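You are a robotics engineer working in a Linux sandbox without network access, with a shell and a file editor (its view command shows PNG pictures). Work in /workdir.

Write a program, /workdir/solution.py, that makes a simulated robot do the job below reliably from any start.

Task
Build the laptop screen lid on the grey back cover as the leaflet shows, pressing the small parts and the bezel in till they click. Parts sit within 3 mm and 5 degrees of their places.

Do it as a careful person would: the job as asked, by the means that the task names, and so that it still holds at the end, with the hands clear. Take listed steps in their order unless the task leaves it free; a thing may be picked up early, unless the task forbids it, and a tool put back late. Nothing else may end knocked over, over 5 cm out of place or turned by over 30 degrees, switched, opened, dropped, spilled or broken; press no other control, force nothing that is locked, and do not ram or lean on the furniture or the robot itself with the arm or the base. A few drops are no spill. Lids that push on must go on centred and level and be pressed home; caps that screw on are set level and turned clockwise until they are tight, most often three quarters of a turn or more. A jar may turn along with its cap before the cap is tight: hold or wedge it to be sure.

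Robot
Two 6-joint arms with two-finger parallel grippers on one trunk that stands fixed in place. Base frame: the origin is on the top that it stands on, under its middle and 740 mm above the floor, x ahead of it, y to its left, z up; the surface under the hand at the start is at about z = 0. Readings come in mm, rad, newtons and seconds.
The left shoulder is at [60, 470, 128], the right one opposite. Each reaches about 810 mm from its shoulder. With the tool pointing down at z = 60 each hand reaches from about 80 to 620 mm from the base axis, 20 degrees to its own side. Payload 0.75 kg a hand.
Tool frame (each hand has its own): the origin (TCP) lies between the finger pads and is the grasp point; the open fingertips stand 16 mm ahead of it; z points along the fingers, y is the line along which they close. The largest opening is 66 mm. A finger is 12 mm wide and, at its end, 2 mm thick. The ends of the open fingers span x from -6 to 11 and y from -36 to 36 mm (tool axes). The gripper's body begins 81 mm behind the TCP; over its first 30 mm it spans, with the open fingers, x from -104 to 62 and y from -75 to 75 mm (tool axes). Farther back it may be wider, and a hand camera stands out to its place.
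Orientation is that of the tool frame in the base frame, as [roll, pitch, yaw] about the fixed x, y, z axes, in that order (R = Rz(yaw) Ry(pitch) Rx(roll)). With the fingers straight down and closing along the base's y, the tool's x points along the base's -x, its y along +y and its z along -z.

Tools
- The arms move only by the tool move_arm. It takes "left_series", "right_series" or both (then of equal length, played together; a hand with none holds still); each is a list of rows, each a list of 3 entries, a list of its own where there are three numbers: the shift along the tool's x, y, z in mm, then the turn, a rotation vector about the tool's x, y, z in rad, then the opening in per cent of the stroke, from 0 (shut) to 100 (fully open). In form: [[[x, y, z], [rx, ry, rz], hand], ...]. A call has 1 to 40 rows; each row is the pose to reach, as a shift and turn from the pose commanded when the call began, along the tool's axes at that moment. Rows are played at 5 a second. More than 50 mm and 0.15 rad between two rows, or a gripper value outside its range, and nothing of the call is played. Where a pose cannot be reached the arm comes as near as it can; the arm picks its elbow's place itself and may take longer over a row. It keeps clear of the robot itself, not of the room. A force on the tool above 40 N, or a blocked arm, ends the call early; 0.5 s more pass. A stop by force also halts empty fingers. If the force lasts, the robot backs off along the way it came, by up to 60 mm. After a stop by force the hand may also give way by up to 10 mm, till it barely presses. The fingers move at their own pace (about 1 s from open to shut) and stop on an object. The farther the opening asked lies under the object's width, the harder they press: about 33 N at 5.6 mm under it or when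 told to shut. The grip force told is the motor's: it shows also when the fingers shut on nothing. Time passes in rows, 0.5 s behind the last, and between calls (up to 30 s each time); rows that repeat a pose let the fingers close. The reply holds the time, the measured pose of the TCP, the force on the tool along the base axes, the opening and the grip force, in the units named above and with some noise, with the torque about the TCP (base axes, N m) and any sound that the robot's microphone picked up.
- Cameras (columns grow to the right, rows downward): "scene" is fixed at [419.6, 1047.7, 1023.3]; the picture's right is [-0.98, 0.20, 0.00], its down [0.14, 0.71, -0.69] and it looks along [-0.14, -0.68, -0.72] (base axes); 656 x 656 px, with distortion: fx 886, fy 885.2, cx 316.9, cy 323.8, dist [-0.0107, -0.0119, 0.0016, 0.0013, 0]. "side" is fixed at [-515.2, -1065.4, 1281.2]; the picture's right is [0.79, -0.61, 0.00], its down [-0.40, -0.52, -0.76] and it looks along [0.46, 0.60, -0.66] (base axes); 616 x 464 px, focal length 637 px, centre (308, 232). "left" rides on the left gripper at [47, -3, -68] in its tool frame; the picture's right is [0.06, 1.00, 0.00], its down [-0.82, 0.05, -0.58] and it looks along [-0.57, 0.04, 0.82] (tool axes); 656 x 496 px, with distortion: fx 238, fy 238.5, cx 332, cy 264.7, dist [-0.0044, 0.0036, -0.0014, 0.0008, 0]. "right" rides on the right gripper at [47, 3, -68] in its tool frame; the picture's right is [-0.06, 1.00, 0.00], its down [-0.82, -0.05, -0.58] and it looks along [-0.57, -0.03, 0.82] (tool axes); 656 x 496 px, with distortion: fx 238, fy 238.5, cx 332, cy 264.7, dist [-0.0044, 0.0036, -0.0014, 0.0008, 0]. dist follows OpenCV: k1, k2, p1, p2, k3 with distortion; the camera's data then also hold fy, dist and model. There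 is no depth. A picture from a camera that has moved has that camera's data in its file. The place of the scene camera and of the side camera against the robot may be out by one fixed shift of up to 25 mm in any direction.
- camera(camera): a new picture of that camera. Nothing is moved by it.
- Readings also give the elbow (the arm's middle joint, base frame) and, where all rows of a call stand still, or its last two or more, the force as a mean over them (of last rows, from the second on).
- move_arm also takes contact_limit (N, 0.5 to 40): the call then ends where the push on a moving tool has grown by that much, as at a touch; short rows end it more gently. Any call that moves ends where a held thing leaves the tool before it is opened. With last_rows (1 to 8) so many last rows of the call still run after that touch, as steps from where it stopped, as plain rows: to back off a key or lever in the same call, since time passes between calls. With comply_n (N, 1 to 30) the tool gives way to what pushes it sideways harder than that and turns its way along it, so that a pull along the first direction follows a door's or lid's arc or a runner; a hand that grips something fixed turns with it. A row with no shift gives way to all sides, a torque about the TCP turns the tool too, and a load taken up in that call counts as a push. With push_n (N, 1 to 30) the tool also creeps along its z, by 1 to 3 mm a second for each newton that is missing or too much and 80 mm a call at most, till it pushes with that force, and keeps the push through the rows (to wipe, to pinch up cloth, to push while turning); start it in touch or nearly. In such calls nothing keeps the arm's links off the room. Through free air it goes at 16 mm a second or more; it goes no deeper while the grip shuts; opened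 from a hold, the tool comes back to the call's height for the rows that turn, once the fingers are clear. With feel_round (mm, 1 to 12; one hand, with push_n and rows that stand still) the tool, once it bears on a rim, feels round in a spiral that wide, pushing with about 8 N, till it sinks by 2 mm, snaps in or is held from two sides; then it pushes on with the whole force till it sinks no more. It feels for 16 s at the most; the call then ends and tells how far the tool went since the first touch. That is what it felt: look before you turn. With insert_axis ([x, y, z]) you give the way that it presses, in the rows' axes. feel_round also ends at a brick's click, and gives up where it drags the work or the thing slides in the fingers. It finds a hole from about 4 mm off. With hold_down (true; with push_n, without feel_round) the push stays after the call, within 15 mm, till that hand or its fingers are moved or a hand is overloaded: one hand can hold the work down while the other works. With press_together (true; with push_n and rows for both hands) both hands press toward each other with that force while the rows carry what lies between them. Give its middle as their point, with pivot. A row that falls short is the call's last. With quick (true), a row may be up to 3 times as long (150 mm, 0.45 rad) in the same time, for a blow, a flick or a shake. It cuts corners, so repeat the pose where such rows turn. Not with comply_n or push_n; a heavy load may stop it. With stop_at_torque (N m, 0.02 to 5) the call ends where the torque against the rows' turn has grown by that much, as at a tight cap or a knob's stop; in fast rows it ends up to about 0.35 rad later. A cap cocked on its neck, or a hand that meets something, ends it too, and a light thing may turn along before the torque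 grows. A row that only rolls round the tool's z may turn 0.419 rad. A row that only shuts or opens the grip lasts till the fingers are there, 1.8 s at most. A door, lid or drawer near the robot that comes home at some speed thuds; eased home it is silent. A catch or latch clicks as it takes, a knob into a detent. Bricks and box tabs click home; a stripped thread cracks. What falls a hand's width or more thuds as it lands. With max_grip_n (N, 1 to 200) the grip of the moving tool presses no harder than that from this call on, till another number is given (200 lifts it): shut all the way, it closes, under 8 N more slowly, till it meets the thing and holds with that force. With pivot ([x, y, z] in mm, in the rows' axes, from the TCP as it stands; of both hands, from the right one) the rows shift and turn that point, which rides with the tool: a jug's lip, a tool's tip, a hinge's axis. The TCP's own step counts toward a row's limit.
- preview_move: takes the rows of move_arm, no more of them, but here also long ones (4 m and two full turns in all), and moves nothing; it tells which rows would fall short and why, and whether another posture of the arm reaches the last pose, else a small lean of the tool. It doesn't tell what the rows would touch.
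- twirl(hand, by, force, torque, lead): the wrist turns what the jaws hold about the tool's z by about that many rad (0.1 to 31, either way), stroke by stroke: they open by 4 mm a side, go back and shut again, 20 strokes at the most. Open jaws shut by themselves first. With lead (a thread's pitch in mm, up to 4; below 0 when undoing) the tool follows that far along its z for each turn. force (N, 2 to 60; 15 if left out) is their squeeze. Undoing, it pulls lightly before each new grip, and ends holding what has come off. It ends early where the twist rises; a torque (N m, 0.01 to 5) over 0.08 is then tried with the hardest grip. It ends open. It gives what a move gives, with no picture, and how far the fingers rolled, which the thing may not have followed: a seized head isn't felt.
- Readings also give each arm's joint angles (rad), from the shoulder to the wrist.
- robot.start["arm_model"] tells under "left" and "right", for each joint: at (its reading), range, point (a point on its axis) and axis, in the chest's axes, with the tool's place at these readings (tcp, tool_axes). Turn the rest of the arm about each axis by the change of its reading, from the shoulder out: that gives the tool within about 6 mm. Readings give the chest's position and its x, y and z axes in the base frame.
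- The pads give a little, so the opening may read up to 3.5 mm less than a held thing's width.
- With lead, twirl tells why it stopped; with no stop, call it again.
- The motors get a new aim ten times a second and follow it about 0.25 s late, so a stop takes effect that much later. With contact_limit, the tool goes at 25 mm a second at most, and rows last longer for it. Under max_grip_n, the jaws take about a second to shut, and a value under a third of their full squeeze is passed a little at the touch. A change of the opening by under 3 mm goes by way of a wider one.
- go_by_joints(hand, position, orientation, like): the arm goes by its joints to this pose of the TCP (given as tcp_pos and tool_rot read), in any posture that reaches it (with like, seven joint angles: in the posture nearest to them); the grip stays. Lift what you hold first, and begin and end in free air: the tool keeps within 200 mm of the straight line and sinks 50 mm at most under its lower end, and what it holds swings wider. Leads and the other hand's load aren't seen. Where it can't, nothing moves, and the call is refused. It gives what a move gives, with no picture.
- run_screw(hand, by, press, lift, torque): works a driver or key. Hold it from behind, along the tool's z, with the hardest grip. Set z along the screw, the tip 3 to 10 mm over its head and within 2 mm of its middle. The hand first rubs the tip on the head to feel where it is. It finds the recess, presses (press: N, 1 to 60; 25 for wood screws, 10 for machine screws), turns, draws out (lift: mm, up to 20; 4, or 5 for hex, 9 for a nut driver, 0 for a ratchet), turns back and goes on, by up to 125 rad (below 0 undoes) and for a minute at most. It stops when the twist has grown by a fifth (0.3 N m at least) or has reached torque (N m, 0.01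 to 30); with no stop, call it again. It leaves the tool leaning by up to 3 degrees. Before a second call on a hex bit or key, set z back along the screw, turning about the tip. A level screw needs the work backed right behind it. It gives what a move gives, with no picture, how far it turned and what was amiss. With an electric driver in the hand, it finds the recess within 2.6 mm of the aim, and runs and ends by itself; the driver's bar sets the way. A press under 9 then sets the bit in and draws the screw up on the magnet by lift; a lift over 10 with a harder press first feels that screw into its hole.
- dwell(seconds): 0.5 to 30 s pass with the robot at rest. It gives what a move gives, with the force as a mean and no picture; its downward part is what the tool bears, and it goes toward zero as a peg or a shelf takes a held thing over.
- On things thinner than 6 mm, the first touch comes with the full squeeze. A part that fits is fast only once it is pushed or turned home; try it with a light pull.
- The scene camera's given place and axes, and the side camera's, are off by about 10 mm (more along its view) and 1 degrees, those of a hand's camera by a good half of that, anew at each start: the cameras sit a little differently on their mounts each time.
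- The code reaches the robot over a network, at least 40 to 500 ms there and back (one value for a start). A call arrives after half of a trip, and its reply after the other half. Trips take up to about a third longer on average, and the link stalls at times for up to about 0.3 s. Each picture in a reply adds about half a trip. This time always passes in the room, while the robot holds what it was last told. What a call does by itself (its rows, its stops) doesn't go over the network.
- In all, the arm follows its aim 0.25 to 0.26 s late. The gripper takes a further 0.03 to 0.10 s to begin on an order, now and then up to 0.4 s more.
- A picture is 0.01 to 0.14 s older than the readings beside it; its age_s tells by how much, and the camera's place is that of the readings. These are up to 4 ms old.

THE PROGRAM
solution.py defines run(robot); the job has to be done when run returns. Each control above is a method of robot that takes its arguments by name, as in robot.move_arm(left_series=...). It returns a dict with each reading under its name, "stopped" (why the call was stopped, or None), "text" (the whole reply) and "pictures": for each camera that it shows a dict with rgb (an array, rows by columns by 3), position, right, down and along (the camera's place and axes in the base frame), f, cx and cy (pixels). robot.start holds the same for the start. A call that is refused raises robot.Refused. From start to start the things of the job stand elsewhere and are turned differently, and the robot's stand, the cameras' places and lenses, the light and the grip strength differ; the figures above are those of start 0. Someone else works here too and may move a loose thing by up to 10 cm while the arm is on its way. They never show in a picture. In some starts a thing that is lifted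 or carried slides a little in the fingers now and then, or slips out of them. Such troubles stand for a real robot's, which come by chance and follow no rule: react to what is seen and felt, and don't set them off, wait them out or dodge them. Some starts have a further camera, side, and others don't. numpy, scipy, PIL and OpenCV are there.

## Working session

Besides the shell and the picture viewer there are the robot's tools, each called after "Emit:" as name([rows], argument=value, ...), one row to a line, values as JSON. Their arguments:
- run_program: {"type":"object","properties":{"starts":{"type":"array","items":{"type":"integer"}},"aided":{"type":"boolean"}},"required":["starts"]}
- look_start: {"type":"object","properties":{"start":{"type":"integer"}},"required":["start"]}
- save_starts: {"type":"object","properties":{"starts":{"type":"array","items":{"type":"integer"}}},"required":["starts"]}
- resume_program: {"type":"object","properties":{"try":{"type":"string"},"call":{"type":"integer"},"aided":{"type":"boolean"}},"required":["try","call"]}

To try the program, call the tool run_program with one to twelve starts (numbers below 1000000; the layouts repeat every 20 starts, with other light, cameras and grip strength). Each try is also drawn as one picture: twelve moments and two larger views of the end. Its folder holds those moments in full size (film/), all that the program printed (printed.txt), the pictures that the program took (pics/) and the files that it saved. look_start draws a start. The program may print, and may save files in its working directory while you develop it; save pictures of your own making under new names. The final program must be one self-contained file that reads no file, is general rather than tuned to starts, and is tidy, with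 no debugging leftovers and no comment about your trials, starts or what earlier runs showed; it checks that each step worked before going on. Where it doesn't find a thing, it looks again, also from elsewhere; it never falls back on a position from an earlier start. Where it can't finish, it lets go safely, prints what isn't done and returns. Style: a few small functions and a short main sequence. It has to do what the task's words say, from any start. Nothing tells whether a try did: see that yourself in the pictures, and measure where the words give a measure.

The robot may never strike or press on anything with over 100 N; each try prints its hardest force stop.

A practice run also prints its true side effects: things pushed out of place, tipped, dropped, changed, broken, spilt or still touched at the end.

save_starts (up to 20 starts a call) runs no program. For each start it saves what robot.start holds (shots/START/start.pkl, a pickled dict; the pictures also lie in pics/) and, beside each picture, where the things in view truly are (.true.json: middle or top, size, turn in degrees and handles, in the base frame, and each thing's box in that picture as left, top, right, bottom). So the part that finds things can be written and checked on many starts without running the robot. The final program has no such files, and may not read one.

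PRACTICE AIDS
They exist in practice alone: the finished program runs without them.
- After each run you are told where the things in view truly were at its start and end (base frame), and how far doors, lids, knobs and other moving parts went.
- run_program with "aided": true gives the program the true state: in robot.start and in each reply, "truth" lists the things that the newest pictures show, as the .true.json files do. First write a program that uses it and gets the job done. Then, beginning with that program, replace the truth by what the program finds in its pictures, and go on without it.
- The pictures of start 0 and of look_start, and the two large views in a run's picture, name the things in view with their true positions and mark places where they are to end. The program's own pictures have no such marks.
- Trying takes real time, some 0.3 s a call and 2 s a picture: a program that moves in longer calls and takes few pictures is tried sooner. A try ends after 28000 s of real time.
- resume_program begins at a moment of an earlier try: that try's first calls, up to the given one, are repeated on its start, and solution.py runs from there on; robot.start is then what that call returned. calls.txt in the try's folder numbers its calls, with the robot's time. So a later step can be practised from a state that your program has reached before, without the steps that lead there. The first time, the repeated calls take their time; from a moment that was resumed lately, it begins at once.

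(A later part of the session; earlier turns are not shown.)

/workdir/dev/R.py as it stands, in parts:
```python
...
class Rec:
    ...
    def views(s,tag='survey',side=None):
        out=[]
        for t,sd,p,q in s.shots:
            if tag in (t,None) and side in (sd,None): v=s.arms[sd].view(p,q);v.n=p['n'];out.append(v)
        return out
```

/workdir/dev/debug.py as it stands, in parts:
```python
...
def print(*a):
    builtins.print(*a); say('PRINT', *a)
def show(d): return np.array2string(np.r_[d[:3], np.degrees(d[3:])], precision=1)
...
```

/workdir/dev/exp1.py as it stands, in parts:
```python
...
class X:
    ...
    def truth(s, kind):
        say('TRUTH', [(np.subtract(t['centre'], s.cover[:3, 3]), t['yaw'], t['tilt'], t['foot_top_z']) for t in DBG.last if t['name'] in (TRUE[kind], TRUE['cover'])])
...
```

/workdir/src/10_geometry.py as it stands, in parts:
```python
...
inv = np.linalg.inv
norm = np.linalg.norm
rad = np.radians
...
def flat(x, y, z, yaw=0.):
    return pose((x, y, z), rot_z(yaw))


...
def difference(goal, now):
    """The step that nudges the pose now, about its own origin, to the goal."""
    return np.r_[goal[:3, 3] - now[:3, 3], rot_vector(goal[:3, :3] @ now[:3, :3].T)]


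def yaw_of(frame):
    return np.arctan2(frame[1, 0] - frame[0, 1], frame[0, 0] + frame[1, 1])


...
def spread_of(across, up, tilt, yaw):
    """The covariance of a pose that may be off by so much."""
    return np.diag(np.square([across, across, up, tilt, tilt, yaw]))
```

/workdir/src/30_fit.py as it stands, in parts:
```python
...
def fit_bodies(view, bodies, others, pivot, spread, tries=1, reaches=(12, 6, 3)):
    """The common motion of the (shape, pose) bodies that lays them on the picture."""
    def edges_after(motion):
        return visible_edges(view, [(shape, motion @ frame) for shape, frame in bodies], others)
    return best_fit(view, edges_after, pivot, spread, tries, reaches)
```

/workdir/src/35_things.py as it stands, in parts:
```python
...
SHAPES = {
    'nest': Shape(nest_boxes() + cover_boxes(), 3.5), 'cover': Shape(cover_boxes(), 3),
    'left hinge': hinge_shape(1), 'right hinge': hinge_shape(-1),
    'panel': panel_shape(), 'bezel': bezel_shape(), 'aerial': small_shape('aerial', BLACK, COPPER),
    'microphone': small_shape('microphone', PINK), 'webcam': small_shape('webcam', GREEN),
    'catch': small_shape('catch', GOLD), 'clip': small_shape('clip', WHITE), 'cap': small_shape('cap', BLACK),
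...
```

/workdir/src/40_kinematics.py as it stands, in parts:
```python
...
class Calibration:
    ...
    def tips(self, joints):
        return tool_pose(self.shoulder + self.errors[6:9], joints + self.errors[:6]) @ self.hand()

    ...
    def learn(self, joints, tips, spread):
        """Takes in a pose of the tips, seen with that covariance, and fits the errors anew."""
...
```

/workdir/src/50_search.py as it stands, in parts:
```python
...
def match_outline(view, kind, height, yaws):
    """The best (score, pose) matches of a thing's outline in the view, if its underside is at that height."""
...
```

```bash
cd /workdir && cat dev/exp1.py dev/exp2.py dev/exp3.py
```

```text
TRUE = {'aerial': 'copper aerial', 'microphone': 'pink microphone', 'webcam': 'green webcam board', 'catch': 'gold lid catch', 'clip': 'white wire clip', 'cap': 'hinge cap', 'bumper': 'red bumper',
        'left hinge': 'left lid hinge', 'right hinge': 'right lid hinge', 'panel': 'new display panel', 'bezel': 'new black bezel', 'cover': 'grey back cover'}
def tpose(kind, t):
    T = flat(*t['centre'][:2], 0, rad(t['yaw'] + 90))
    if 'hinge' in kind: T = T @ pose((-35, -4 if 'left' in kind else 4, 0))
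    if kind in ('panel', 'bezel'): T[2, 3] = t['centre'][2] - t['size'][2] / 2
    return T
def travel(A, goal, h=110, pace=1):
    A.local[:] = 0; a = A.tips(); a2 = a.copy(); a2[2, 3] = max(h, a[2, 3]); b = goal.copy(); b[2, 3] = max(h, b[2, 3])
    qa, qb = np.clip(A.joints_for(a2), LOWEST, HIGHEST), np.clip(A.joints_for(b), LOWEST, HIGHEST); mid = []
    for k in np.linspace(0, 1, 12)[1:]:
        T = A.tips(qa + k * (qb - qa)); T[2, 3] = max(T[2, 3], a2[2, 3] + k * (b[2, 3] - a2[2, 3])); mid.append(A.joints_for(T))
    A.follow(A.line(a, a2) + mid + A.line(b, goal), pace)
class X:
    def __init__(s, robot):
        s.arms = {k: Arm(robot, k) for k in SIDES}
        for A in s.arms.values(): A.resync()
        s.cover = tpose('cover', DBG.truth['grey back cover'][0]); s.static = [(SHAPES['cover'], s.cover), (SHAPES['nest'], s.cover)]; s.placed = []
        s.ground = [(Shape([(-140, 140, -200, 200, -1, 0, MAT)], 100), s.cover)]
        for A in s.arms.values(): s.park(A)
        rng = np.random.default_rng(0)
        for A in s.arms.values():
            sg = SIDES[A.side]; shots = []
            for x, y, z, yaw, lean in ((-20, 60, 170, 0, 15), (-30, 110, 130, -80, 0), (0, 80, 110, 70, 10), (-70, 20, 90, 0, -10), (40, 100, 90, -160, 10)):
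                T = s.cover @ pose((x, sg * y, z), rot_z(rad(sg * yaw)) @ rot_y(rad(lean)))
                if A.reaches(T): travel(A, T); shots.append((A.snapshot(), A.joints))
            A.mount = find_mount([p for p, q in shots], TIPS @ A.mount, WIDEST); say(A.side, 'mount', showp(A.mount))
            for i, (p, q) in enumerate(shots):
                v = A.view(p, q); tips = A.tips(q); slack = np.array([10, 10, 5, .04, .04, .05]) / (1 + i)
                r = max((fit_bodies(v, s.static, tips[:3, 3], slack, s.ground, (20, 10, 5, 3), rng.normal(0, 1, 6) * slack * (k > 0)) for k in range(20 if i == 0 else 4)), key=lambda r: r.score)
                A.calibration.learn(q, inv(r.motion) @ tips, r.spread); say('cal', round(r.score, 2), show(difference(inv(r.motion) @ tips, tips)), A.calibration.errors * np.r_[[1e3] * 6, [1] * 6, [1e3] * 3])
            s.park(A)
    def park(s, A):
        travel(A, flat(290, SIDES[A.side] * 470, 200))
    def fix(s, A, v, held=()):
        tips = A.tips(); r = fit_bodies(v, s.static, tips[:3, 3], [2, 2, 1, .008, .008, .008], s.ground + s.placed + list(held))
        A.correct(inv(r.motion) @ tips); v.camera = A.tips() @ A.mount
        if r.score > .5: T = A.tips(); A.calibration.learn(A.joints, T, r.spread); A.correct(T)
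        say('fix', round(r.score, 2), show(difference(A.tips(), tips)), 'local', show(A.local)); keep('fix', v, s.static)
    def measure(s, v, kind, T, slack, pivot=None):
        r = fit_bodies(v, [(SHAPES[kind], T)], T[:3, 3] if pivot is None else pivot, slack, s.static + s.placed, (16, 8, 4, 3) if slack[0] > 2 else (8, 4, 3))
        say('measure', kind, round(r.score, 2), show(difference(r.motion @ T, T)), showp(inv(s.cover) @ r.motion @ T)); keep(kind, v, [(SHAPES[kind], r.motion @ T)]); return r.motion @ T
    def truth(s, kind):
        say('TRUTH', [(np.subtract(t['centre'], s.cover[:3, 3]), t['yaw'], t['tilt'], t['foot_top_z']) for t in DBG.last if t['name'] in (TRUE[kind], TRUE['cover'])])
    def plan(s, T, goals, grasps):
        best = []
        for A in s.arms.values():
            for goal in goals:
                for G, w, c in grasps:
                    for lean in (0, 10, -10, 20, -20):
                        H = G @ pose((0, 0, 4 * abs(np.sin(rad(lean)))), rot_y(rad(lean)))
                        if all(A.reaches(pose((0, 0, z)) @ U @ H, .03) for U in (T, goal) for z in (0, 40)): best.append((c + abs(lean) / 10, len(best), A, goal, H, w))
        return min(best)[2:] if best else None
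    def pick(s, A, kind, T, H, w, big=False):
        for B in s.arms.values():
            if B is not A and abs(B.tips()[1, 3]) < 450: s.park(B)
        A.opening = min(66, w + 24)
        travel(A, pose((0, 0, 35)) @ T @ H, 70)
        T = s.measure(A.view(), kind, T, [4, 4, 4, .05, .05, .03] if big else [4, 4, .3, .003, .003, .05])
        A.opening = min(66, w + 12); A.glide(pose((0, 0, 2)) @ T @ H, .3); A.settle(T @ H, [1, 1, .6, .015, .015, .015])
        T = s.measure(A.view(), kind, T, [2, 2, 2, .02, .02, .02] if big else [2, 2, .3, .003, .003, .03], A.tips()[:3, 3])
        A.settle(T @ H, [.8, .8, .6, .015, .015, .015]); say('at grasp', show(difference(T @ H, A.tips())), 'bias', A.bias * 1e3)
        A.grip(0); say('width', A.width, A.reply[A.side + '_grasp_force']); grip = inv(A.tips()) @ T; grip[1, 3] -= (grip @ H)[1, 3]
        A.glide(pose((0, 0, 35)) @ A.tips(), .2)
        v = A.view(); s.truth(kind); say('width', A.width, 'force', A.reply[A.side + '_force'])
        return inv(A.tips()) @ s.measure(v, kind, A.tips() @ grip, [3, 3, 2, .1, .1, .05] if big else [1, 1, .3, .03, .03, .03], A.tips()[:3, 3])
    def put(s, A, kind, goal, grip, w, hover, forces=(4, 10, 16, 24)):
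        travel(A, pose((0, 0, 25)) @ goal @ inv(grip), 70, .6)
        for k in range(5):
            v = A.view(); s.fix(A, v, [(SHAPES[kind], A.tips() @ grip)])
            grip = inv(A.tips()) @ s.measure(v, kind, A.tips() @ grip, [1, 1, .2, .02, .02, .03], A.tips()[:3, 3])
            over = A.raised(goal @ inv(grip), hover) @ grip; e = difference(over, A.tips() @ grip); say('miss', show(e))
            if abs(e[:2]).max() < .6 and abs(e[2]) < 1.3: break
            if k == 0: A.glide(pose((0, 0, 2)) @ over @ inv(grip), .3)
            a = .004 if kind in ('panel', 'bezel') else .015
            A.settle(over, [.4, .4, 1, max(a, .008), max(a, .008), a], grip)
        for f in forces:
            A.press(max(0, (A.tips() @ grip)[2, 3] - goal[2, 3]) if f == forces[0] else 0, f); say('press', f, show(difference(A.tips() @ grip, goal)), A.reply[A.side + '_force'], A.width)
        A.relax(); say('relaxed', show(difference(A.tips() @ grip, goal)), A.reply[A.side + '_force'])
        v = A.view(); s.fix(A, v, [(SHAPES[kind], goal)]); s.measure(v, kind, goal, [1, 1, 1, .03, .03, .03]); s.truth(kind)
        A.grip(w + 7); A.glide(pose((0, 0, 30)) @ A.tips(), .3)
        v = A.view(); s.fix(A, v, [(SHAPES[kind], goal)]); T = s.measure(v, kind, goal, [1, 1, 1, .03, .03, .03]); s.truth(kind); s.placed.append((SHAPES[kind], T))
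    def do(s, kind, goal, hover=4):
        if 'hinge' in kind: goals = [goal]; grasps = [(flat(-20.5, 0, 2.5, a), 26, c) for a, c in ((np.pi, 0), (0, .5))]
        elif kind == 'panel': goals = [goal]; grasps = [(flat(3, y, 7, a), 2, 0) for a in (0, np.pi) for y in (85.3, -85.3)]
        elif kind == 'bezel': goals = [goal]; grasps = [(flat(-86, 0, 5.5, a), 33, 0) for a in (np.pi / 2, -np.pi / 2)]
        else:
            l, w, h, _ = SMALL_PARTS[kind]; goals = [goal, goal @ flat(0, 0, 0, np.pi)]; grasps = [(flat(0, 0, h - 3.4, k * np.pi / 2), w if k % 2 else l, 0 if k % 2 else 1.5) for k in range(4)]
        for t in DBG.truth[TRUE[kind]][:2]:
            T = tpose(kind, t)
            if kind not in ('panel', 'bezel') and t['foot_top_z'][0] > 2: continue
            p = s.plan(T, goals, grasps)
            if p:
                A, goal, H, w = p; say('=====', kind, A.side, showp(H), showp(goal @ H)); DBG.truth[TRUE[kind]].remove(t); old = list(DBG.truth[TRUE[kind]])
                try:
                    grip = s.pick(A, kind, T, H, w, kind in ('panel', 'bezel')); s.put(A, kind, goal, grip, w, hover, (3, 6) if kind == 'panel' else (4, 10, 16, 24))
                except Trouble as e: say('TROUBLE', e); A.grip(30); A.glide(pose((0, 0, 40)) @ A.tips())
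                DBG.truth[TRUE[kind]] = old
                return
        say('===== no plan', kind)
def run(robot):
    try:
        s = X(Logged(robot))
        for k, y in (('left hinge', 112.2), ('right hinge', -112.2)): s.do(k, s.cover @ pose((-88.6, y, FLOOR)), 8)
        for k in SMALL_PARTS:
            if k == 'cap':
                s.do('panel', s.cover @ pose((3, 0, FLOOR + 1.2)), 9); s.do('bezel', s.cover @ pose((0, 0, 8.3)), 9)
            for seat in SMALL_PARTS[k][3]: s.do(k, s.cover @ pose(seat), 4 if seat[2] == FLOOR else 9)
    except Exception: say(traceback.format_exc())
    say('real', time.time() - DBG.t0, 'cpu', time.process_time())
def skew(v): return np.cross(np.eye(3), v)
class Est:
    def __init__(s, kind, T, slack): s.kind, s.T, s.S = kind, T, np.diag(np.square(slack))
    def loosen(s, pivot, slack):
        J = np.eye(6); J[:3, 3:] = -skew(s.T[:3, 3] - pivot); s.S = s.S + J @ np.diag(np.square(slack)) @ J.T
    def see(s, x, v, tries=1, reaches=(12, 6, 3)):
        rng = np.random.default_rng(0)
        r = max((fit_bodies(v, [(SHAPES[s.kind], s.T)], s.T[:3, 3], s.S, x.static + x.placed, reaches, rng.multivariate_normal(np.zeros(6), s.S) * (k > 0)) for k in range(tries)), key=lambda r: r.score)
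        say('see', s.kind, round(r.score, 2), show(difference(r.motion @ s.T, s.T)), showp(inv(x.cover) @ r.motion @ s.T), 'sd', show(np.sqrt(np.diag(r.spread))))
        s.T, s.S = r.motion @ s.T, r.spread; keep(s.kind, v, [(SHAPES[s.kind], s.T)])
def look_pose(A, target, dist, yaw, lean, ahead=15):
    R = rot_z(yaw) @ rot_y(-rad(lean)); d = R @ rot_y(-rad(ahead)) @ -UP
    return pose(np.array(target) - dist * d - R @ A.mount[:3, 3], R)
def big(s, kind, A, H, w, goal, hover, forces):
    B = [b for b in s.arms.values() if b is not A][0]; sg = SIDES[B.side]
    s.park(B)
    e = Est(kind, tpose(kind, DBG.truth[TRUE[kind]][0]), [4, 4, 4, .05, .05, .02])
    for k in range(2):
        travel(A, look_pose(A, e.T[:3, 3], 300, yaw_of(e.T @ H) if kind == 'panel' else rad(90), 0, 12)); v = A.view(); T = tpose(kind, DBG.truth[TRUE[kind]][0])
        if norm((T - e.T)[:2, 3]) < 15: break
        e.T = T
    e.see(s, v, 6)
    A.opening = min(66, w + 24); travel(A, pose((0, 0, 35)) @ e.T @ H, 70); e.loosen(A.tips()[:3, 3], [1.5, 1.5, 1, .005, .005, .005]); v = A.view(); T = tpose(kind, DBG.truth[TRUE[kind]][0])
    if norm((T - e.T)[:2, 3]) > 15: return big(s, kind, A, H, w, goal, hover, forces)
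    e.see(s, v, 3)
    A.opening = min(66, w + 12); A.glide(pose((0, 0, 2)) @ e.T @ H, .3); A.settle(e.T @ H, [1, 1, .8, .015, .015, .015])
    e.loosen(A.tips()[:3, 3], [1, 1, .5, .004, .004, .004]); e.see(s, A.view()); A.settle(e.T @ H, [1, 1, .8, .015, .015, .015])
    A.grip(0); say('width', A.width); grip = inv(A.tips()) @ e.T; grip[1, 3] -= (grip @ H)[1, 3]
    for up in (15, 25):
        A.glide(pose((0, 0, up)) @ A.tips(), .2); e.T = A.tips() @ grip; e.loosen(A.tips()[:3, 3], [.7, .7, .5, .04, .04, .015]); e.see(s, A.view(), 5); grip = inv(A.tips()) @ e.T; s.truth(kind); say('grip', showp(grip @ H), A.width, A.reply[A.side + '_force'], A.reply[A.side + '_wrist_torque'])
    A.glide(flat(*e.T[:2, 3], 55, yaw_of(e.T)) @ inv(grip), .3)
    travel(A, pose((0, 0, 25)) @ goal @ inv(grip), 60, .4)
    B.opening = 66; travel(B, look_pose(B, carry(s.cover, (0, sg * 135, 10)), 190, -sg * np.pi / 2, 25))
    for k in range(5):
        e.T = A.tips() @ grip
        v = A.view(); s.fix(A, v, [(SHAPES[kind], e.T)]); e.T = A.tips() @ grip; e.S = np.diag(np.square([1.5, 1.5, .5, .002, .002, .002])); e.loosen(A.tips()[:3, 3], [.3, .3, .3, .02, .02, .01])
        e.see(s, v); u = B.view(); s.fix(B, u, [(SHAPES[kind], e.T)]); e.see(s, u, 3); grip = inv(A.tips()) @ e.T; s.truth(kind); say('grip', showp(grip @ H))
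        over = A.raised(goal @ inv(grip), hover) @ grip; m = difference(over, e.T); say('miss', show(m))
        if abs(m[:2]).max() < .7 and abs(m[2]) < 1.5 and abs(m[5]) < .005: break
        if k == 0: A.glide(pose((0, 0, 2)) @ over @ inv(grip), .3)
        A.settle(over, [.5, .5, 1.2, .008, .008, .004], grip)
    for f in forces:
        A.press(max(0, (A.tips() @ grip @ H)[2, 3] - (goal @ H)[2, 3]) if f == forces[0] else 0, f); say('press', f, show(difference(A.tips() @ grip, goal)), A.reply[A.side + '_force'], A.width)
        e.T = goal; e.S = np.diag(np.square([1.5, 1.5, 1.5, .02, .02, .01])); e.see(s, B.view(), 3); s.truth(kind)
    A.relax(); A.grip(w + 7); A.glide(pose((0, 0, 40)) @ A.tips(), .3)
    e.S = np.diag(np.square([1.5, 1.5, 1.5, .02, .02, .01])); e.see(s, B.view(), 3); s.truth(kind); s.placed.append((SHAPES[kind], e.T)); s.park(B)
def poke(s, A, x, y, z, yaw, forces):
    for lean in (0, 10, 20):
        T = s.cover @ flat(x, y, z, yaw); d = T[:3, 3] - A.shoulder; d[2] = 0; T[:3, :3] = rot(np.cross(d / norm(d), UP) * rad(lean)) @ T[:3, :3]
        if A.reaches(pose((0, 0, 30)) @ T, .15): break
    A.opening = 0; travel(A, pose((0, 0, 8)) @ T, 45); A.settle(A.raised(T, 5), [1.5, 1.5, 2, .03, .03, .05])
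    for f in forces:
        A.press(max(0, A.tips()[2, 3] - T[2, 3]) if f == forces[0] else 0, f); say('poke', x, y, f, show(difference(A.tips(), T)), A.reply[A.side + '_force'])
    A.relax(); A.glide(pose((0, 0, 25)) @ A.tips())
def small(s, kind, seat, hover, forces):
    put = s.put; s.put = lambda A, kind, goal, grip, w, hover, f: put(A, kind, goal, grip, w, hover, forces)
    s.do(kind, s.cover @ pose(seat), hover); s.put = put
def run(robot):
    try:
        s = X(Logged(robot)); L, R = s.arms['left'], s.arms['right']
        for k, y in (('right hinge', -112.2), ('left hinge', 112.2)): small(s, k, (-88.6, y, FLOOR), 8, (0, 1.5))
        big(s, 'panel', L, flat(3, 85.3, 7), 2, s.cover @ pose((3, 0, FLOOR + 1.2)), 9, (0, 3))
        big(s, 'bezel', R, flat(-86, 0, 6, np.pi / 2 if R.reaches(tpose('bezel', DBG.truth[TRUE['bezel']][0]) @ flat(-86, 0, 6, np.pi / 2), .05) else -np.pi / 2), 33, s.cover @ pose((0, 0, 8.3)), 8, (0, 3))
        for A, pts in ((R, ((-86, 0), (-86, -60), (-86, -130), (-30, -137), (30, -137), (88, -105), (88, -50))), (L, ((88, 10), (88, 50), (88, 105), (30, 137), (-30, 137), (-86, 130), (-86, 60)))):
            for x, y in pts: poke(s, A, x, y, 17.5, 0, (1, 5, 10, 14))
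            A.opening = 66; travel(A, look_pose(A, carry(s.cover, (0, SIDES[A.side] * 100, 10)), 170, -SIDES[A.side] * np.pi / 2, 15)); v = A.view(); s.fix(A, v); Est('bezel', s.placed[-1][1], [1.5, 1.5, 1.5, .02, .02, .01]).see(s, v, 3); s.truth('bezel'); s.park(A)
        for seat in SMALL_PARTS['cap'][3]: small(s, 'cap', np.add(seat, (-.7, 0, 0)), 9, (0, 2, 4))
        for seat in SMALL_PARTS['bumper'][3]: small(s, 'bumper', seat, 9, (0, 3, 6, 10))
    except Exception: say(traceback.format_exc())
    say('real', time.time() - DBG.t0, 'cpu', time.process_time())
def run(robot):
    rec = dict(shots=[], truth=robot.start['truth'], start={k: v for k, v in robot.start.items() if k != 'pictures'})
    try:
        robot = Logged(robot); arms = {k: Arm(robot, k) for k in SIDES}
        for A in arms.values(): A.resync()
        cover = tpose('cover', DBG.truth['grey back cover'][0])
        polar = lambda A, r, a, z: pose(A.shoulder * [1, 1, 0], rot_z(rad(a * SIDES[A.side]))) @ pose((r, 0, z))
        travel(arms['right'], polar(arms['right'], 215, -5, 212))
        for A in arms.values():
            sg = SIDES[A.side]
            for r, a in [(215, -75), (215, -15)] + [(215, 45), (440, 55), (440, 25)] * (sg > 0) + [(440, -5), (440, -32), (440, -57), (440, -80)]:
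                travel(A, polar(A, r, a, 212)); p = A.snapshot(); rec['shots'].append(('survey', A.side, p['n'], A.joints, DBG.last))
            for x, y, z, yaw, lean in ((-20, 60, 170, 0, 15), (-30, 110, 130, -80, 0), (40, 100, 90, -160, 10), (-70, 20, 90, 0, -10), (0, 80, 110, 70, 10)):
                T = cover @ pose((x, sg * y, z), rot_z(rad(sg * yaw)) @ rot_y(rad(lean)))
                if A.reaches(T): travel(A, T); p = A.snapshot(); rec['shots'].append(('cal', A.side, p['n'], A.joints, DBG.last))
            if sg > 0: travel(A, polar(A, 215, -5, 212))
    except Exception: say(traceback.format_exc())
    pickle.dump(rec, open('rec.pkl', 'wb'))
    say('real', time.time() - DBG.t0, 'cpu', time.process_time())
```

View /workdir/start0/pics/000_scene.png

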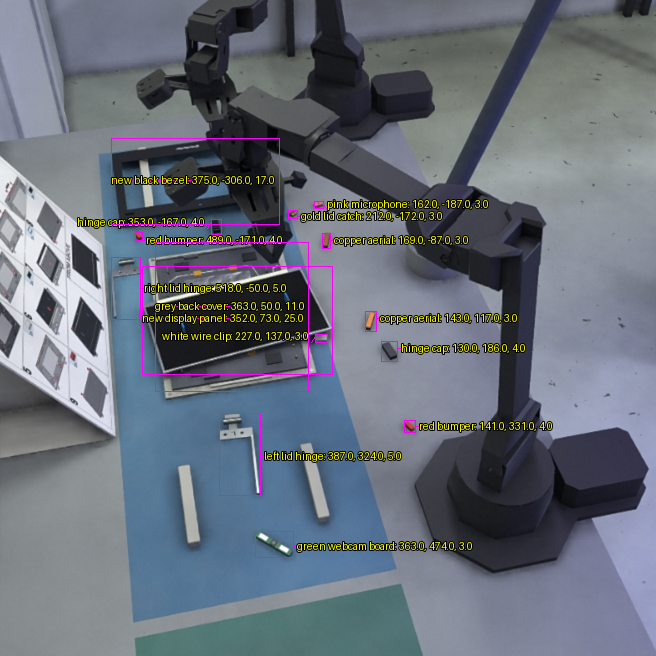

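```bash
cd /workdir && ls runs view dev/cache | head -120 && cat dev/t.py dev/mont.py dev/survey.py && python3 dev/survey.py | head -150
```

```text
dev/cache:
m40.pkl
m41.pkl
m42.pkl
m43.pkl
m44.pkl
m45.pkl
m46.pkl
m47.pkl
m48.pkl
m49.pkl
m50.pkl
m51.pkl
m52.pkl
m53.pkl
m54.pkl
m55.pkl
m56.pkl
m57.pkl
m58.pkl
m59.pkl

runs:
002_start1
003_start3
004_start5
005_start5
006_start5
007_start28
007_start5
008_start5
009_start5
010_start2
010_start8
011_start28
011_start8
012_start40
012_start41
012_start42
012_start43
012_start44
012_start45
012_start46
012_start47
012_start49
012_start51
012_start55
012_start56
013_start48
013_start50
013_start52
013_start53
013_start54
013_start57
013_start58
013_start59

view:
a.png
b.png
sc0.png
sc1.png
v.png
from R import *
def verify(vs,kind,z,yaws,n,tries,flip=False):
    ms=sorted([(s,v,T) for v in vs for s,T in match_outline(v,kind,z,yaws)],key=lambda m:-m[0])[:n];out=[]
    for s,v,T in ms:
        for U in [T]+[T@flat(0,0,0,np.pi)]*flip:
            f=fit_bodies(v,[(SHAPES[kind],U)],[],U[:3,3],spread_of(6,8,.05,.04),tries,(16,8,4,3));out.append((f.score,f.support,s,f.motion@U))
    return sorted(out,key=lambda m:-m[0]*m[1]**.5)
def rep(ms,T):
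    good=[m for m in ms if norm(m[3]-T)<60 and abs(wrap(yaw_of(m[3])-yaw_of(T)))<.3]+[(0,0,0,T)];bad=[m for m in ms if not any(m is g for g in good)]+[(0,0,0)]
    return f"{good[0][0]:.2f},{good[0][1]:.0f},{good[0][2]:.2f}/{bad[0][0]:.2f},{bad[0][1]:.0f},{bad[0][2]:.2f} {show(difference(good[0][3],T)).replace('  ',' ')}"
for k in map(int,sys.argv[1:]):
    r=Rec(k);t=time.time()
    out=[rep(verify(r.views(side=side),'nest',0,rad(np.arange(-15,16,2.5)),5,4),r.truth['cover'][0]) for side in SIDES]
    print(k,*out,'panel',rep(verify(r.views(side='left'),'panel',12,rad(np.arange(0,180,3)),5,4,True),r.truth['panel'][0]).split()[0],round(time.time()-t,1))
import sys,cv2,numpy as np
def mont(ims,cols,w=None,names=None):
    out=[]
    for i,im in enumerate(ims):
        if w: im=cv2.resize(im,(w,int(im.shape[0]*w/im.shape[1])),interpolation=cv2.INTER_AREA if w<im.shape[1] else cv2.INTER_CUBIC)
        im=im.copy()
        if names: cv2.putText(im,names[i],(3,14),0,.5,(0,255,255),1)
        out.append(im)
    H=max(i.shape[0] for i in out);W=max(i.shape[1] for i in out)
    out=[cv2.copyMakeBorder(i,0,H-i.shape[0],0,W-i.shape[1],0) for i in out]
    while len(out)%cols: out.append(out[0]*0)
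    return np.vstack([np.hstack(out[i:i+cols]) for i in range(0,len(out),cols)])
if __name__=='__main__':
    o,cols,w=sys.argv[1],int(sys.argv[2]),int(sys.argv[3]); fs=sys.argv[4:]
    cv2.imwrite(o,mont([cv2.imread(f) for f in fs],cols,w,[f.split('/')[-1][:-4] for f in fs]))
import json,glob,pickle,numpy as np,cv2
for s in range(20):
    th={}
    for f in glob.glob(f'shots/{s}/pics/*.true.json'):
        for t in json.load(open(f))['things']:
            th[(t['name'],tuple(t['centre']))]=t
    d=pickle.load(open(f'shots/{s}/start.pkl','rb'))
    print('---',s,len(th),{c:(p['position'].tolist(),p['f'],p['rgb'].shape[:2]) for c,p in d['pictures'].items()})
    print('; '.join(f"{k[0].split()[-2][:3]}{k[0].split()[-1][:5]} {[int(v) for v in t['centre']]} {int(t['yaw'])}" + (f" t{t['tilt']}" if t['tilt'] else '') for k,t in sorted(th.items())))
--- 0 16 {'scene': ([419.6, 1047.7, 1023.3], 886.0, (656, 656)), 'right': ([285.8, -113.0, 278.4], 238.0, (496, 656)), 'left': ([264.7, 165.8, 321.8], 238.0, (496, 656)), 'side': ([-515.2, -1065.4, 1281.2], 637.4, (464, 616))}
copaeria [143, 117, 3] 63; copaeria [169, -87, 3] -110; lidcatch [212, -172, 3] 37; webboard [363, 474, 3] 136; baccover [363, 50, 11] -90; hincap [130, 186, 4] -77; hincap [353, -167, 4] -88; lidhinge [387, 324, 5] -4; blabezel [375, -306, 17] 1; dispanel [352, 73, 25] 7 t2; pinmicro [162, -187, 3] -168; redbumpe [141, 331, 4] -64; redbumpe [489, -171, 4] -65; lidhinge [518, -50, 5] 0; wirclip [227, 137, 3] 168; wirclip [258, -132, 3] -44
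--- 1 16 {'scene': ([461.1, 857.3, 385.4], 796.3, (656, 656)), 'right': ([298.2, -233.8, 306.5], 238.0, (496, 656)), 'left': ([293.7, 87.7, 278.6], 238.0, (496, 656)), 'side': ([-77.3, -577.3, 973.9], 588.5, (464, 616))}
copaeria [182, -108, 3] -94; copaeria [524, -282, 3] -80; lidcatch [195, -198, 3] -16; webboard [486, 215, 3] 42; baccover [363, -50, 11] -90; hincap [90, 27, 4] -48; hincap [109, -193, 4] 139; lidhinge [518, 51, 5] -180; blabezel [378, -415, 17] 0; dispanel [312, 199, 26] 104; pinmicro [150, -342, 3] 122; redbumpe [392, 425, 4] 2; redbumpe [424, -386, 4] 148; lidhinge [396, -496, 5] -178; wirclip [142, 61, 3] -39; wirclip [201, -33, 3] 65
--- 2 16 {'scene': ([-436.0, 567.9, 714.3], 870.4, (656, 656)), 'right': ([300.4, -231.0, 316.8], 238.0, (496, 656)), 'left': ([294.4, 85.7, 278.5], 238.0, (496, 656)), 'side': ([210.0, -905.6, 711.3], 505.8, (464, 616))}
copaeria [327, -278, 3] 7; copaeria [373, 145, 3] -170; lidcatch [233, -242, 3] 40; webboard [83, -13, 3] 32; baccover [363, -50, 11] -90; hincap [197, -195, 4] 159; hincap [398, -287, 4] 15; lidhinge [517, 90, 5] 180; blabezel [376, -417, 17] 1; dispanel [264, 301, 23] 108 t6; pinmicro [61, -120, 3] -20; redbumpe [222, -95, 4] 87; redbumpe [393, -445, 4] -54; lidhinge [518, -150, 5] 0; wirclip [116, -206, 3] 63; wirclip [146, 67, 3] -79
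--- 3 16 {'scene': ([127.3, -185.1, 1118.8], 660.6, (656, 656)), 'right': ([268.2, -273.4, 405.0], 238.0, (496, 656)), 'left': ([293.4, 86.5, 279.1], 238.0, (496, 656)), 'side': ([115.0, 387.7, 944.2], 519.7, (464, 616))}
copaeria [288, 143, 3] 151; copaeria [385, -459, 3] -127; lidcatch [188, -285, 3] 40; baccover [363, -100, 11] -90; hincap [188, -98, 4] -7; hincap [456, 103, 4] 6; lidhinge [518, 0, 5] -180; blabezel [378, -465, 17] 0; dispanel [152, 114, 15] -85 t2; pinmicro [284, -307, 3] 148; redbumpe [149, -168, 4] 156; redbumpe [375, 114, 4] -65; lidhinge [518, -200, 5] 0; lidleafl [649, -100, 133] -90; wirclip [332, 112, 3] 129; wirclip [516, -307, 3] -41
--- 4 16 {'scene': ([-613.8, 1122.4, 991.1], 886.0, (656, 656)), 'right': ([237.6, -36.0, 277.6], 238.0, (496, 656)), 'left': ([232.6, 214.2, 382.5], 238.0, (496, 656)), 'side': ([1.7, -880.1, 624.3], 584.6, (464, 616))}
copaeria [238, -237, 3] 16; copaeria [390, 225, 3] -54; lidcatch [361, -345, 3] 25; webboard [89, 198, 3] -107; baccover [313, 0, 11] -90; hincap [103, 58, 4] -81; hincap [164, -45, 4] 70; lidhinge [468, 101, 5] -180; blabezel [328, -365, 17] 0; dispanel [290, 145, 25] -21 t6; pinmicro [156, -237, 3] -96; redbumpe [320, -247, 4] 121; redbumpe [487, 235, 4] 23; lidhinge [468, -100, 5] 0; wirclip [109, -111, 3] 18; wirclip [462, -329, 3] -81
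--- 5 16 {'scene': ([542.2, -933.9, 361.5], 778.4, (656, 656)), 'right': ([289.2, -100.2, 316.7], 238.0, (496, 656)), 'left': ([279.2, 132.3, 279.7], 238.0, (496, 656)), 'side': ([-112.5, -1004.7, 975.5], 637.4, (464, 616))}
copaeria [182, -270, 3] 77; copaeria [192, 222, 3] -72; lidcatch [460, -194, 3] 77; webboard [263, 179, 3] -43; baccover [313, -50, 11] -90; hincap [134, 17, 4] 146; hincap [233, -249, 4] 41; lidhinge [468, 51, 5] -180; blabezel [328, -415, 17] 0; dispanel [360, 388, 22] 171 t6; pinmicro [335, -365, 3] -87; redbumpe [86, -17, 4] -33; redbumpe [419, -274, 4] 73; lidhinge [523, -368, 5] -97; wirclip [170, -171, 3] 33; wirclip [351, -264, 3] 142
--- 6 16 {'scene': ([-192.7, 1156.9, 1275.9], 886.0, (656, 656)), 'right': ([278.7, -134.3, 323.5], 238.0, (496, 656)), 'left': ([283.1, 124.0, 279.3], 238.0, (496, 656)), 'side': ([-383.0, -667.4, 1086.0], 637.4, (464, 616))}
copaeria [344, -362, 3] 83; copaeria [518, -8, 3] -10; lidcatch [437, -219, 3] 103; webboard [514, 247, 3] -148; baccover [363, 0, 11] -90; hincap [193, 109, 4] 47; hincap [247, -212, 4] -117; lidhinge [518, 100, 5] -180; blabezel [378, -365, 17] 0; dispanel [297, 242, 25] 61 t4; pinmicro [403, -325, 3] -92; redbumpe [126, -17, 4] -151; redbumpe [374, -239, 4] -170; lidhinge [518, -100, 5] 0; wirclip [159, 57, 3] -57; wirclip [171, -49, 3] 1
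--- 7 16 {'scene': ([571.4, 364.2, 870.8], 620.5, (656, 656)), 'right': ([295.6, -238.1, 314.3], 238.0, (496, 656)), 'left': ([240.3, 22.7, 325.1], 238.0, (496, 656)), 'side': ([-73.1, 332.3, 871.9], 613.2, (464, 616))}
copaeria [340, -255, 3] -74; copaeria [382, 161, 3] 157; lidcatch [407, -279, 3] -148; webboard [239, 148, 3] -14; baccover [363, -50, 11] -90; hincap [251, -279, 4] -150; hincap [432, 149, 4] 154; lidhinge [518, 51, 5] -180; blabezel [378, -415, 17] 0; dispanel [319, -16, 25] -19 t2; pinmicro [334, -471, 3] 24; redbumpe [390, -400, 4] -38; lidhinge [518, -150, 5] 0; lidleafl [649, -50, 133] -90; wirclip [332, -356, 3] 18; wirclip [544, 233, 3] 124
--- 8 16 {'scene': ([336.7, -965.6, 413.3], 785.9, (656, 656)), 'right': ([280.6, -125.2, 279.0], 238.0, (496, 656)), 'left': ([327.8, 181.7, 279.3], 238.0, (496, 656)), 'side': ([-153.7, 738.3, 794.0], 618.4, (464, 616))}
copaeria [119, -175, 3] 160; copaeria [176, 267, 3] 13; lidcatch [424, -201, 3] 154; webboard [212, 47, 3] 95; baccover [363, 0, 11] -90; hincap [345, -335, 4] -149; hincap [428, 211, 4] -112; lidhinge [518, 100, 5] -180; blabezel [377, -382, 14] -2 t2; dispanel [403, 396, 20] -85 t6; pinmicro [396, -256, 3] 174; redbumpe [276, 211, 4] -148; redbumpe [305, -187, 4] 164; lidhinge [518, -100, 5] 0; wirclip [147, 35, 3] -123; wirclip [341, -246, 3] -93
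--- 9 16 {'scene': ([-136.8, -468.2, 935.9], 561.6, (656, 656)), 'right': ([302.9, -36.1, 277.2], 238.0, (496, 656)), 'left': ([366.2, 293.7, 278.7], 238.0, (496, 656)), 'side': ([-440.3, -806.0, 1532.7], 637.4, (464, 616))}
copaeria [491, 257, 3] -73; copaeria [518, -322, 3] 67; lidcatch [423, -192, 3] -79; webboard [192, 136, 3] 17; baccover [363, 0, 11] -90; hincap [188, -125, 4] -58; hincap [204, 31, 4] 168; lidhinge [518, 100, 5] -180; blabezel [342, -389, 14] 1 t2; dispanel [235, 320, 21] -5 t4; pinmicro [155, -169, 3] 89; redbumpe [200, -56, 4] 165; lidhinge [281, -189, 5] -90; lidleafl [649, 0, 133] -90; wirclip [408, 277, 3] 135; wirclip [515, -236, 3] 88
--- 10 16 {'scene': ([-311.1, 478.7, 763.0], 817.7, (656, 656)), 'right': ([237.3, -27.4, 277.3], 238.0, (496, 656)), 'left': ([267.1, 274.5, 371.1], 238.0, (496, 656)), 'side': ([-237.2, -1252.0, 1233.6], 637.4, (464, 616))}
copaeria [156, 181, 3] 165; copaeria [416, -272, 3] 137; lidcatch [206, -129, 3] -169; webboard [188, 282, 3] 178; baccover [363, 50, 11] -90; hincap [146, 7, 4] -10; hincap [169, 69, 4] 61; lidhinge [518, 151, 5] -180; blabezel [378, -315, 17] 0; dispanel [321, 162, 26] 127 t1; pinmicro [296, -145, 3] -104; redbumpe [83, 91, 4] -104; redbumpe [180, -98, 4] -66; lidhinge [518, -50, 5] 0; wirclip [211, 88, 3] -135; wirclip [528, 368, 3] 163
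--- 11 16 {'scene': ([-329.2, 524.7, 734.5], 868.1, (656, 656)), 'right': ([288.6, -107.1, 318.9], 238.0, (496, 656)), 'left': ([233.7, 215.1, 389.4], 238.0, (496, 656)), 'side': ([489.3, 643.8, 729.7], 637.4, (464, 616))}
copaeria [315, 337, 3] -50; copaeria [441, -215, 3] -119; lidcatch [117, -213, 3] -79; webboard [80, 182, 3] -20; baccover [313, 50, 11] -90; hincap [93, 39, 4] -150; hincap [303, -155, 4] -122; lidhinge [468, 150, 5] -180; blabezel [328, -315, 17] 0; dispanel [330, 192, 26] -43 t6; pinmicro [412, -158, 3] 12; redbumpe [147, -50, 4] 107; redbumpe [202, -194, 4] 80; lidhinge [468, -50, 5] 0; lidleafl [601, 33, 133] -90; wirclip [264, -179, 3] -46
--- 12 16 {'scene': ([338.9, -908.6, 452.1], 810.0, (656, 656)), 'right': ([293.2, -82.4, 278.2], 238.0, (496, 656)), 'left': ([256.5, 179.7, 363.5], 238.0, (496, 656)), 'side': ([-99.9, -747.8, 1190.5], 637.4, (464, 616))}
copaeria [147, -87, 3] -112; copaeria [295, 210, 3] 111; lidcatch [315, -231, 3] 161; webboard [533, 273, 3] -100; baccover [363, 0, 11] -90; hincap [393, 225, 4] -178; hincap [404, -288, 4] 80; lidhinge [141, 69, 5] -152; blabezel [378, -365, 17] 0; dispanel [321, 421, 24] 140 t5; pinmicro [355, -296, 3] -18; redbumpe [245, 178, 4] -149; redbumpe [346, -219, 4] 40; lidhinge [518, -100, 5] 0; wirclip [193, -69, 3] -25; wirclip [389, 327, 3] -139
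--- 13 16 {'scene': ([434.2, -983.8, 327.5], 822.9, (656, 656)), 'right': ([241.1, -202.3, 363.0], 238.0, (496, 656)), 'left': ([302.1, 46.6, 278.3], 238.0, (496, 656)), 'side': ([-713.9, -1085.2, 1072.5], 637.4, (464, 616))}
copaeria [323, 175, 3] 149; copaeria [522, -313, 3] 117; lidcatch [338, -440, 3] -89; webboard [423, 182, 3] -176; baccover [313, -50, 11] -90; hincap [278, -263, 4] -62; hincap [490, 319, 4] 136; lidhinge [468, 51, 5] -180; blabezel [328, -423, 17] 0; dispanel [326, -20, 25] 43 t2; pinmicro [137, -145, 3] -177; redbumpe [83, 22, 4] 94; redbumpe [435, -279, 4] 168; lidhinge [468, -150, 5] 0; wirclip [366, 244, 3] -83; wirclip [418, -237, 3] -156
--- 14 16 {'scene': ([-100.3, 658.9, 1195.5], 886.0, (656, 656)), 'right': ([255.4, -179.6, 321.7], 238.0, (496, 656)), 'left': ([299.5, 65.5, 278.2], 238.0, (496, 656)), 'side': ([-206.8, -561.3, 928.1], 543.9, (464, 616))}
copaeria [181, -221, 3] -104; copaeria [417, 309, 3] 74; lidcatch [380, -317, 3] -86; webboard [141, 48, 3] 59; baccover [363, -100, 11] -90; hincap [183, 148, 4] -40; hincap [184, -109, 4] -81; lidhinge [518, 1, 5] -180; blabezel [378, -465, 17] 0; dispanel [364, -11, 27] 46; pinmicro [213, -269, 3] 35; redbumpe [364, 237, 4] 117; redbumpe [553, -371, 4] -143; lidhinge [518, -200, 5] 0; wirclip [210, 44, 3] -75; wirclip [449, -312, 3] -107
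--- 15 16 {'scene': ([532.6, 983.5, 926.8], 859.0, (656, 656)), 'right': ([314.1, -207.3, 279.9], 238.0, (496, 656)), 'left': ([287.9, 110.9, 279.0], 238.0, (496, 656)), 'side': ([6.1, -146.5, 1133.0], 539.3, (464, 616))}
copaeria [417, 152, 3] 85; copaeria [489, -466, 3] 63; lidcatch [109, -214, 3] 101; webboard [122, 167, 3] -104; baccover [363, -100, 11] -90; hincap [133, -115, 4] 161; hincap [278, 122, 4] -90; lidhinge [518, 1, 5] -180; blabezel [378, -478, 14] -1 t1; dispanel [247, 241, 23] -125 t3; pinmicro [373, -541, 3] -68; redbumpe [343, -420, 4] -59; lidhinge [581, -386, 5] 87; lidleafl [649, -100, 133] -90; wirclip [385, -291, 3] 12; wirclip [483, 100, 3] 42
--- 16 15 {'scene': ([500.8, -978.9, 950.0], 886.0, (656, 656)), 'right': ([274.9, -136.1, 279.2], 238.0, (496, 656)), 'left': ([258.6, 176.9, 309.6], 238.0, (496, 656)), 'side': ([-232.5, -789.4, 1085.0], 637.4, (464, 616))}
copaeria [50, -158, 3] -153; copaeria [466, 170, 3] 179; lidcatch [312, -158, 3] -71; webboard [453, 254, 3] -157; baccover [313, 50, 11] -90; hincap [66, 145, 4] 160; hincap [327, -247, 4] 137; lidhinge [333, 388, 5] 35; blabezel [328, -315, 17] 0; dispanel [178, 244, 22] -129 t4; pinmicro [355, -197, 3] -79; redbumpe [52, 46, 4] -165; lidhinge [468, -50, 5] 0; lidleafl [599, 50, 133] -90; wirclip [384, -159, 3] 84
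--- 17 16 {'scene': ([-129.5, 696.9, 1225.3], 886.0, (656, 656)), 'right': ([250.4, -190.5, 356.6], 238.0, (496, 656)), 'left': ([282.2, 125.5, 279.7], 238.0, (496, 656)), 'side': ([535.0, 1073.1, 891.4], 637.4, (464, 616))}
copaeria [118, -16, 3] 132; copaeria [302, -158, 3] -10; lidcatch [166, 11, 3] -148; webboard [361, 321, 3] -82; baccover [313, 50, 11] -90; hincap [277, 472, 4] -49; lidhinge [468, 151, 5] -180; blabezel [328, -315, 17] 0; dispanel [321, 230, 26] -156 t1; pinmicro [81, -72, 3] 148; redbumpe [137, 107, 4] 35; redbumpe [163, -32, 4] 3; lidhinge [544, -263, 5] -102; lidleafl [599, 50, 133] -90; wirclip [132, 37, 3] 114; wirclip [459, -114, 3] -145
--- 18 16 {'scene': ([598.6, -721.3, 736.9], 654.0, (656, 656)), 'right': ([263.7, -163.4, 348.7], 238.0, (496, 656)), 'left': ([298.3, 68.2, 278.8], 238.0, (496, 656)), 'side': ([-389.3, 811.3, 1433.6], 637.4, (464, 616))}
copaeria [104, -15, 3] -134; copaeria [347, -191, 3] 122; lidcatch [500, -330, 3] 25; webboard [428, 234, 3] 169; baccover [363, 0, 11] -90; hincap [249, -235, 4] -14; hincap [303, 224, 4] 166; lidhinge [518, 101, 5] -180; blabezel [378, -365, 17] 0; dispanel [355, 74, 26] 15 t3; pinmicro [226, -67, 3] -33; redbumpe [174, 173, 4] 42; redbumpe [197, -131, 4] 90; lidhinge [455, -225, 5] -85; wirclip [107, 34, 3] -28; wirclip [391, -347, 3] 17
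--- 19 16 {'scene': ([-70.1, 402.5, 863.8], 645.4, (656, 656)), 'right': ([268.7, -152.1, 279.2], 238.0, (496, 656)), 'left': ([294.4, 84.3, 278.5], 238.0, (496, 656)), 'side': ([-220.8, -886.8, 1496.0], 637.4, (464, 616))}
copaeria [209, 36, 3] -15; copaeria [279, -176, 3] -169; lidcatch [329, -258, 3] -147; webboard [310, 298, 3] -129; baccover [363, 50, 11] -90; hincap [146, 89, 4] -69; hincap [343, -358, 4] -109; lidhinge [518, 151, 5] -180; blabezel [378, -315, 17] 0; dispanel [242, 154, 23] -45 t5; pinmicro [233, -217, 3] 18; redbumpe [192, 288, 4] -174; redbumpe [572, -211, 4] -46; lidhinge [517, -58, 5] 1; wirclip [206, -108, 3] -171; wirclip [402, -168, 3] -89
```

```bash
cd /workdir && cat >> src/50_search.py <<'EOF'


def find_large(views, kind, others, height, yaws, least):
    """The pose of a large thing in the best of the views, or None if no fit scores that much."""
    matches = [(score, view, frame) for view in views for score, frame in match_outline(view, kind, height, yaws)]
    found = []
    for _, view, frame in sorted(matches, key=lambda match: -match[0])[:5]:
        for start in [frame] + [frame @ flat(0, 0, 0, np.pi)] * (kind in ('panel', 'bezel')):
            fit = fit_bodies(view, [(SHAPES[kind], start)], others, start[:3, 3], spread_of(6, 8, .05, .04), 4, (16, 8, 4, 3))
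            if fit.score > least:
                found.append((fit.score * np.sqrt(fit.support), fit.motion @ start, view))
    return max(found, key=lambda match: match[0], default=(0, None, None))[1:]
EOF
cat > dev/t.py <<'EOF'
from R import *
def calibrate(r):
    cover=None;log=[]
    for side,A in r.arms.items():
        shots=[(t,p,q) for t,sd,p,q in r.shots if sd==side]
        vs=r.views(None,side)
        if side=='left':
            panel,_=find_large(vs,'panel',[],12,rad(np.arange(0,180,3)),.7)
        nest,v=find_large(vs,'nest',[(SHAPES['panel'],panel)],0,rad(np.arange(-15,16,2.5)),.3)
        if cover is None: cover=flat(*nest[:2,3],0,yaw_of(nest))
        q=shots[[id(u) for u in vs].index(id(v))][2]
        A.calibration.learn(q,cover@inv(nest)@A.tips(q),spread_of(3,2,.01,.005))
        if side=='left': panel,_=find_large(r.views(None,side),'panel',[],12,yaw_of(panel)+rad(np.arange(-6,7,2)),.7)
        for rnd in range(2):
          sc=[]
          for t,p,q in shots:
            if t!='cal': continue
            v=A.view(p,q);tips=A.tips(q)
            f=fit_bodies(v,[(SHAPES['nest'],cover)],[(SHAPES['panel'],panel)],tips[:3,3],spread_of(6,3,.025,.025) if rnd==0 else spread_of(2,1,.008,.008),10 if rnd==0 else 2,(20,10,5,3))
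            sc.append(f'{f.score:.2f}/{f.support:.0f}/{norm(difference(inv(f.motion)@tips,tips)[:3]):.1f}')
            if f.score>.5: A.calibration.learn(q,inv(f.motion)@tips,f.spread)
          log.append(side[0]+' '+' '.join(sc))
    return cover,panel,log
for k in map(int,sys.argv[1:]):
    r=Rec(k);t=time.time();cover,panel,log=calibrate(r)
    M=r.truth['cover'][0]@inv(cover)
    print(k,round(time.time()-t),show(difference(cover,r.truth['cover'][0])),'panel',show(difference(M@panel,r.truth['panel'][0])),'\n   ',log[1],'|',log[3])
    pickle.dump((cover,panel,{s:A.calibration.errors for s,A in r.arms.items()}),open(f'/workdir/dev/cache/c{k}.pkl','wb'))
EOF
cd dev; export OMP_NUM_THREADS=1 OPENBLAS_NUM_THREADS=1; (python3 t.py $(seq 40 49) > /tmp/a.txt 2>&1 &  python3 t.py $(seq 50 59) > /tmp/b.txt 2>&1; wait); cat /tmp/a.txt /tmp/b.txt
```

```text
40 23 [ 8.1  1.2  0.   0.   0.  -2.4] panel [ 0.5  0.1 -0.7  1.9 -0.2  0.3] 
    l 0.79/418/0.3 0.67/488/0.5 0.76/241/0.2 0.77/427/1.5 0.73/157/0.6 | r 0.72/598/0.4 0.79/335/0.5 0.73/398/1.0 0.79/269/0.8
41 24 [15.1  3.6  0.   0.   0.   2.6] panel [ 6.9 -5.4 -2.7 -0.1 -0.8 -0.5] 
    l 0.75/617/0.2 0.76/593/0.5 0.70/646/0.6 0.68/360/0.7 | r 0.76/582/0.5 0.67/625/0.3 0.74/627/0.3 0.67/594/1.2 0.68/413/0.8
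42 22 [1.4 3.  0.  0.  0.  2.9] panel [ 9.   8.1  1.1  0.1 -5.3 -0.3] 
    l 0.67/713/0.2 0.72/655/0.3 0.61/651/1.0 0.70/438/0.4 | r 0.78/719/0.5 0.73/732/0.1 0.77/633/0.4 0.66/748/0.5 0.73/416/0.5
43 18 [-1.3 -6.8  0.   0.   0.   2. ] panel [ 5.7  4.6  0.6 -1.2  0.4 -0.3] 
    l 0.71/765/0.4 0.74/630/0.3 0.72/423/0.0 | r 0.79/732/0.3 0.76/803/0.3 0.79/676/0.3 0.74/785/0.6 0.75/441/0.6
44 20 [10.4  1.1  0.   0.   0.  -2.4] panel [ 1.  -0.8 -0.8 -5.6 -1.  -0.1] 
    l 0.75/448/0.8 0.80/374/0.5 0.71/364/0.4 0.72/571/0.9 0.67/200/0.5 | r 0.73/528/0.6 0.69/557/0.7 0.74/574/0.4 0.62/589/1.0 0.70/418/0.8
45 26 [ 4.1  5.3  0.   0.   0.  -3.1] panel [-17.5   0.1  -1.   -5.1   0.1   0.3] 
    l 0.79/755/0.3 0.76/822/0.1 0.79/693/0.2 0.76/816/0.5 0.76/447/0.7 | r 0.72/709/0.8 0.68/724/0.2 0.73/589/0.1 0.66/776/0.3 0.70/415/0.9
46 22 [ 14.3 -10.4   0.    0.    0.   -1.4] panel [-0.6  4.9 -4.  -0.6  2.4 -0.2] 
    l 0.75/649/0.5 0.70/653/0.4 0.77/574/0.5 0.72/784/0.3 0.72/373/0.6 | r 0.75/664/0.4 0.74/756/0.5 0.78/703/0.4 0.68/708/0.7 0.73/440/0.4
47 19 [-7.4 14.   0.   0.   0.  -0.3] panel [ 0.4 -1.4  0.3  1.6  1.   0.3] 
    l 0.66/535/0.2 0.69/352/0.3 0.67/420/0.3 0.68/230/0.9 | r 0.73/528/1.4 0.71/475/0.5 0.71/436/0.3 0.67/419/0.4 0.72/372/0.7
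48 20 [-7.9  4.3  0.   0.   0.  -1.4] panel [-5.1 -1.2  0.7 -0.1 -4.4 -0.1] 
    l 0.77/786/0.4 0.74/816/0.2 0.76/635/0.3 0.71/802/0.3 0.76/444/0.4 | r 0.76/779/0.6 0.72/766/0.3 0.78/692/0.3 0.71/737/0.8 0.73/458/0.3
49 21 [ 2.1 -7.   0.   0.   0.  -3.1] panel [-13.7   0.6  -0.1  -0.   -4.2  -0.6] 
    l 0.78/780/0.4 0.75/804/0.4 0.78/639/0.3 0.76/901/0.4 0.75/428/0.5 | r 0.76/717/0.4 0.70/764/0.4 0.76/670/0.5 0.66/716/1.1 0.71/463/0.5
50 24 [  3.5 -10.3   0.    0.    0.   -1.9] panel [-3.7  4.2  0.4 -0.4 -0.9  0.2] 
    l 0.73/526/0.6 0.75/474/0.1 0.75/423/0.4 0.56/424/1.9 0.62/198/0.6 | r 0.70/584/0.3 0.77/644/0.4 0.71/546/0.4 0.74/441/0.5
51 23 [-0.7 -1.3  0.   0.   0.  -0. ] panel [ 1.7  1.7 -1.9 -5.4 -1.6 -0.3] 
    l 0.73/465/1.2 0.73/392/0.5 0.70/355/0.5 0.68/514/1.0 0.65/193/0.2 | r 0.77/552/1.0 0.70/550/0.6 0.78/555/0.3 0.68/642/1.2 0.73/396/0.4
52 24 [ 6.5 -7.6  0.   0.   0.   0.7] panel [ 5.   2.2 -0.2 -4.8 -0.8  0.1] 
    l 0.74/773/0.4 0.70/836/0.2 0.74/668/0.2 0.68/781/0.1 0.71/442/0.3 | r 0.77/776/0.3 0.80/750/0.2 0.77/673/0.2 0.72/831/0.3 0.78/452/0.3
53 20 [ -9.7 -17.5   0.    0.    0.   -2. ] panel [-0.1  0.3 -0.9  1.2  0.1 -0.2] 
    l 0.73/432/0.9 0.66/441/0.3 0.67/269/0.7 0.72/452/0.4 0.67/179/1.0 | r 0.72/516/0.8 0.65/480/0.2 0.69/351/0.3 0.64/515/1.0 0.68/266/0.5
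Traceback (most recent call last):
  File "/workdir/dev/t.py", line 25, in <module>
    r=Rec(k);t=time.time();cover,panel,log=calibrate(r)
                                           ~~~~~~~~~^^^
  File "/workdir/dev/t.py", line 10, in calibrate
    if cover is None: cover=flat(*nest[:2,3],0,yaw_of(nest))
                                  ~~~~^^^^^^
TypeError: 'NoneType' object is not subscriptable
```

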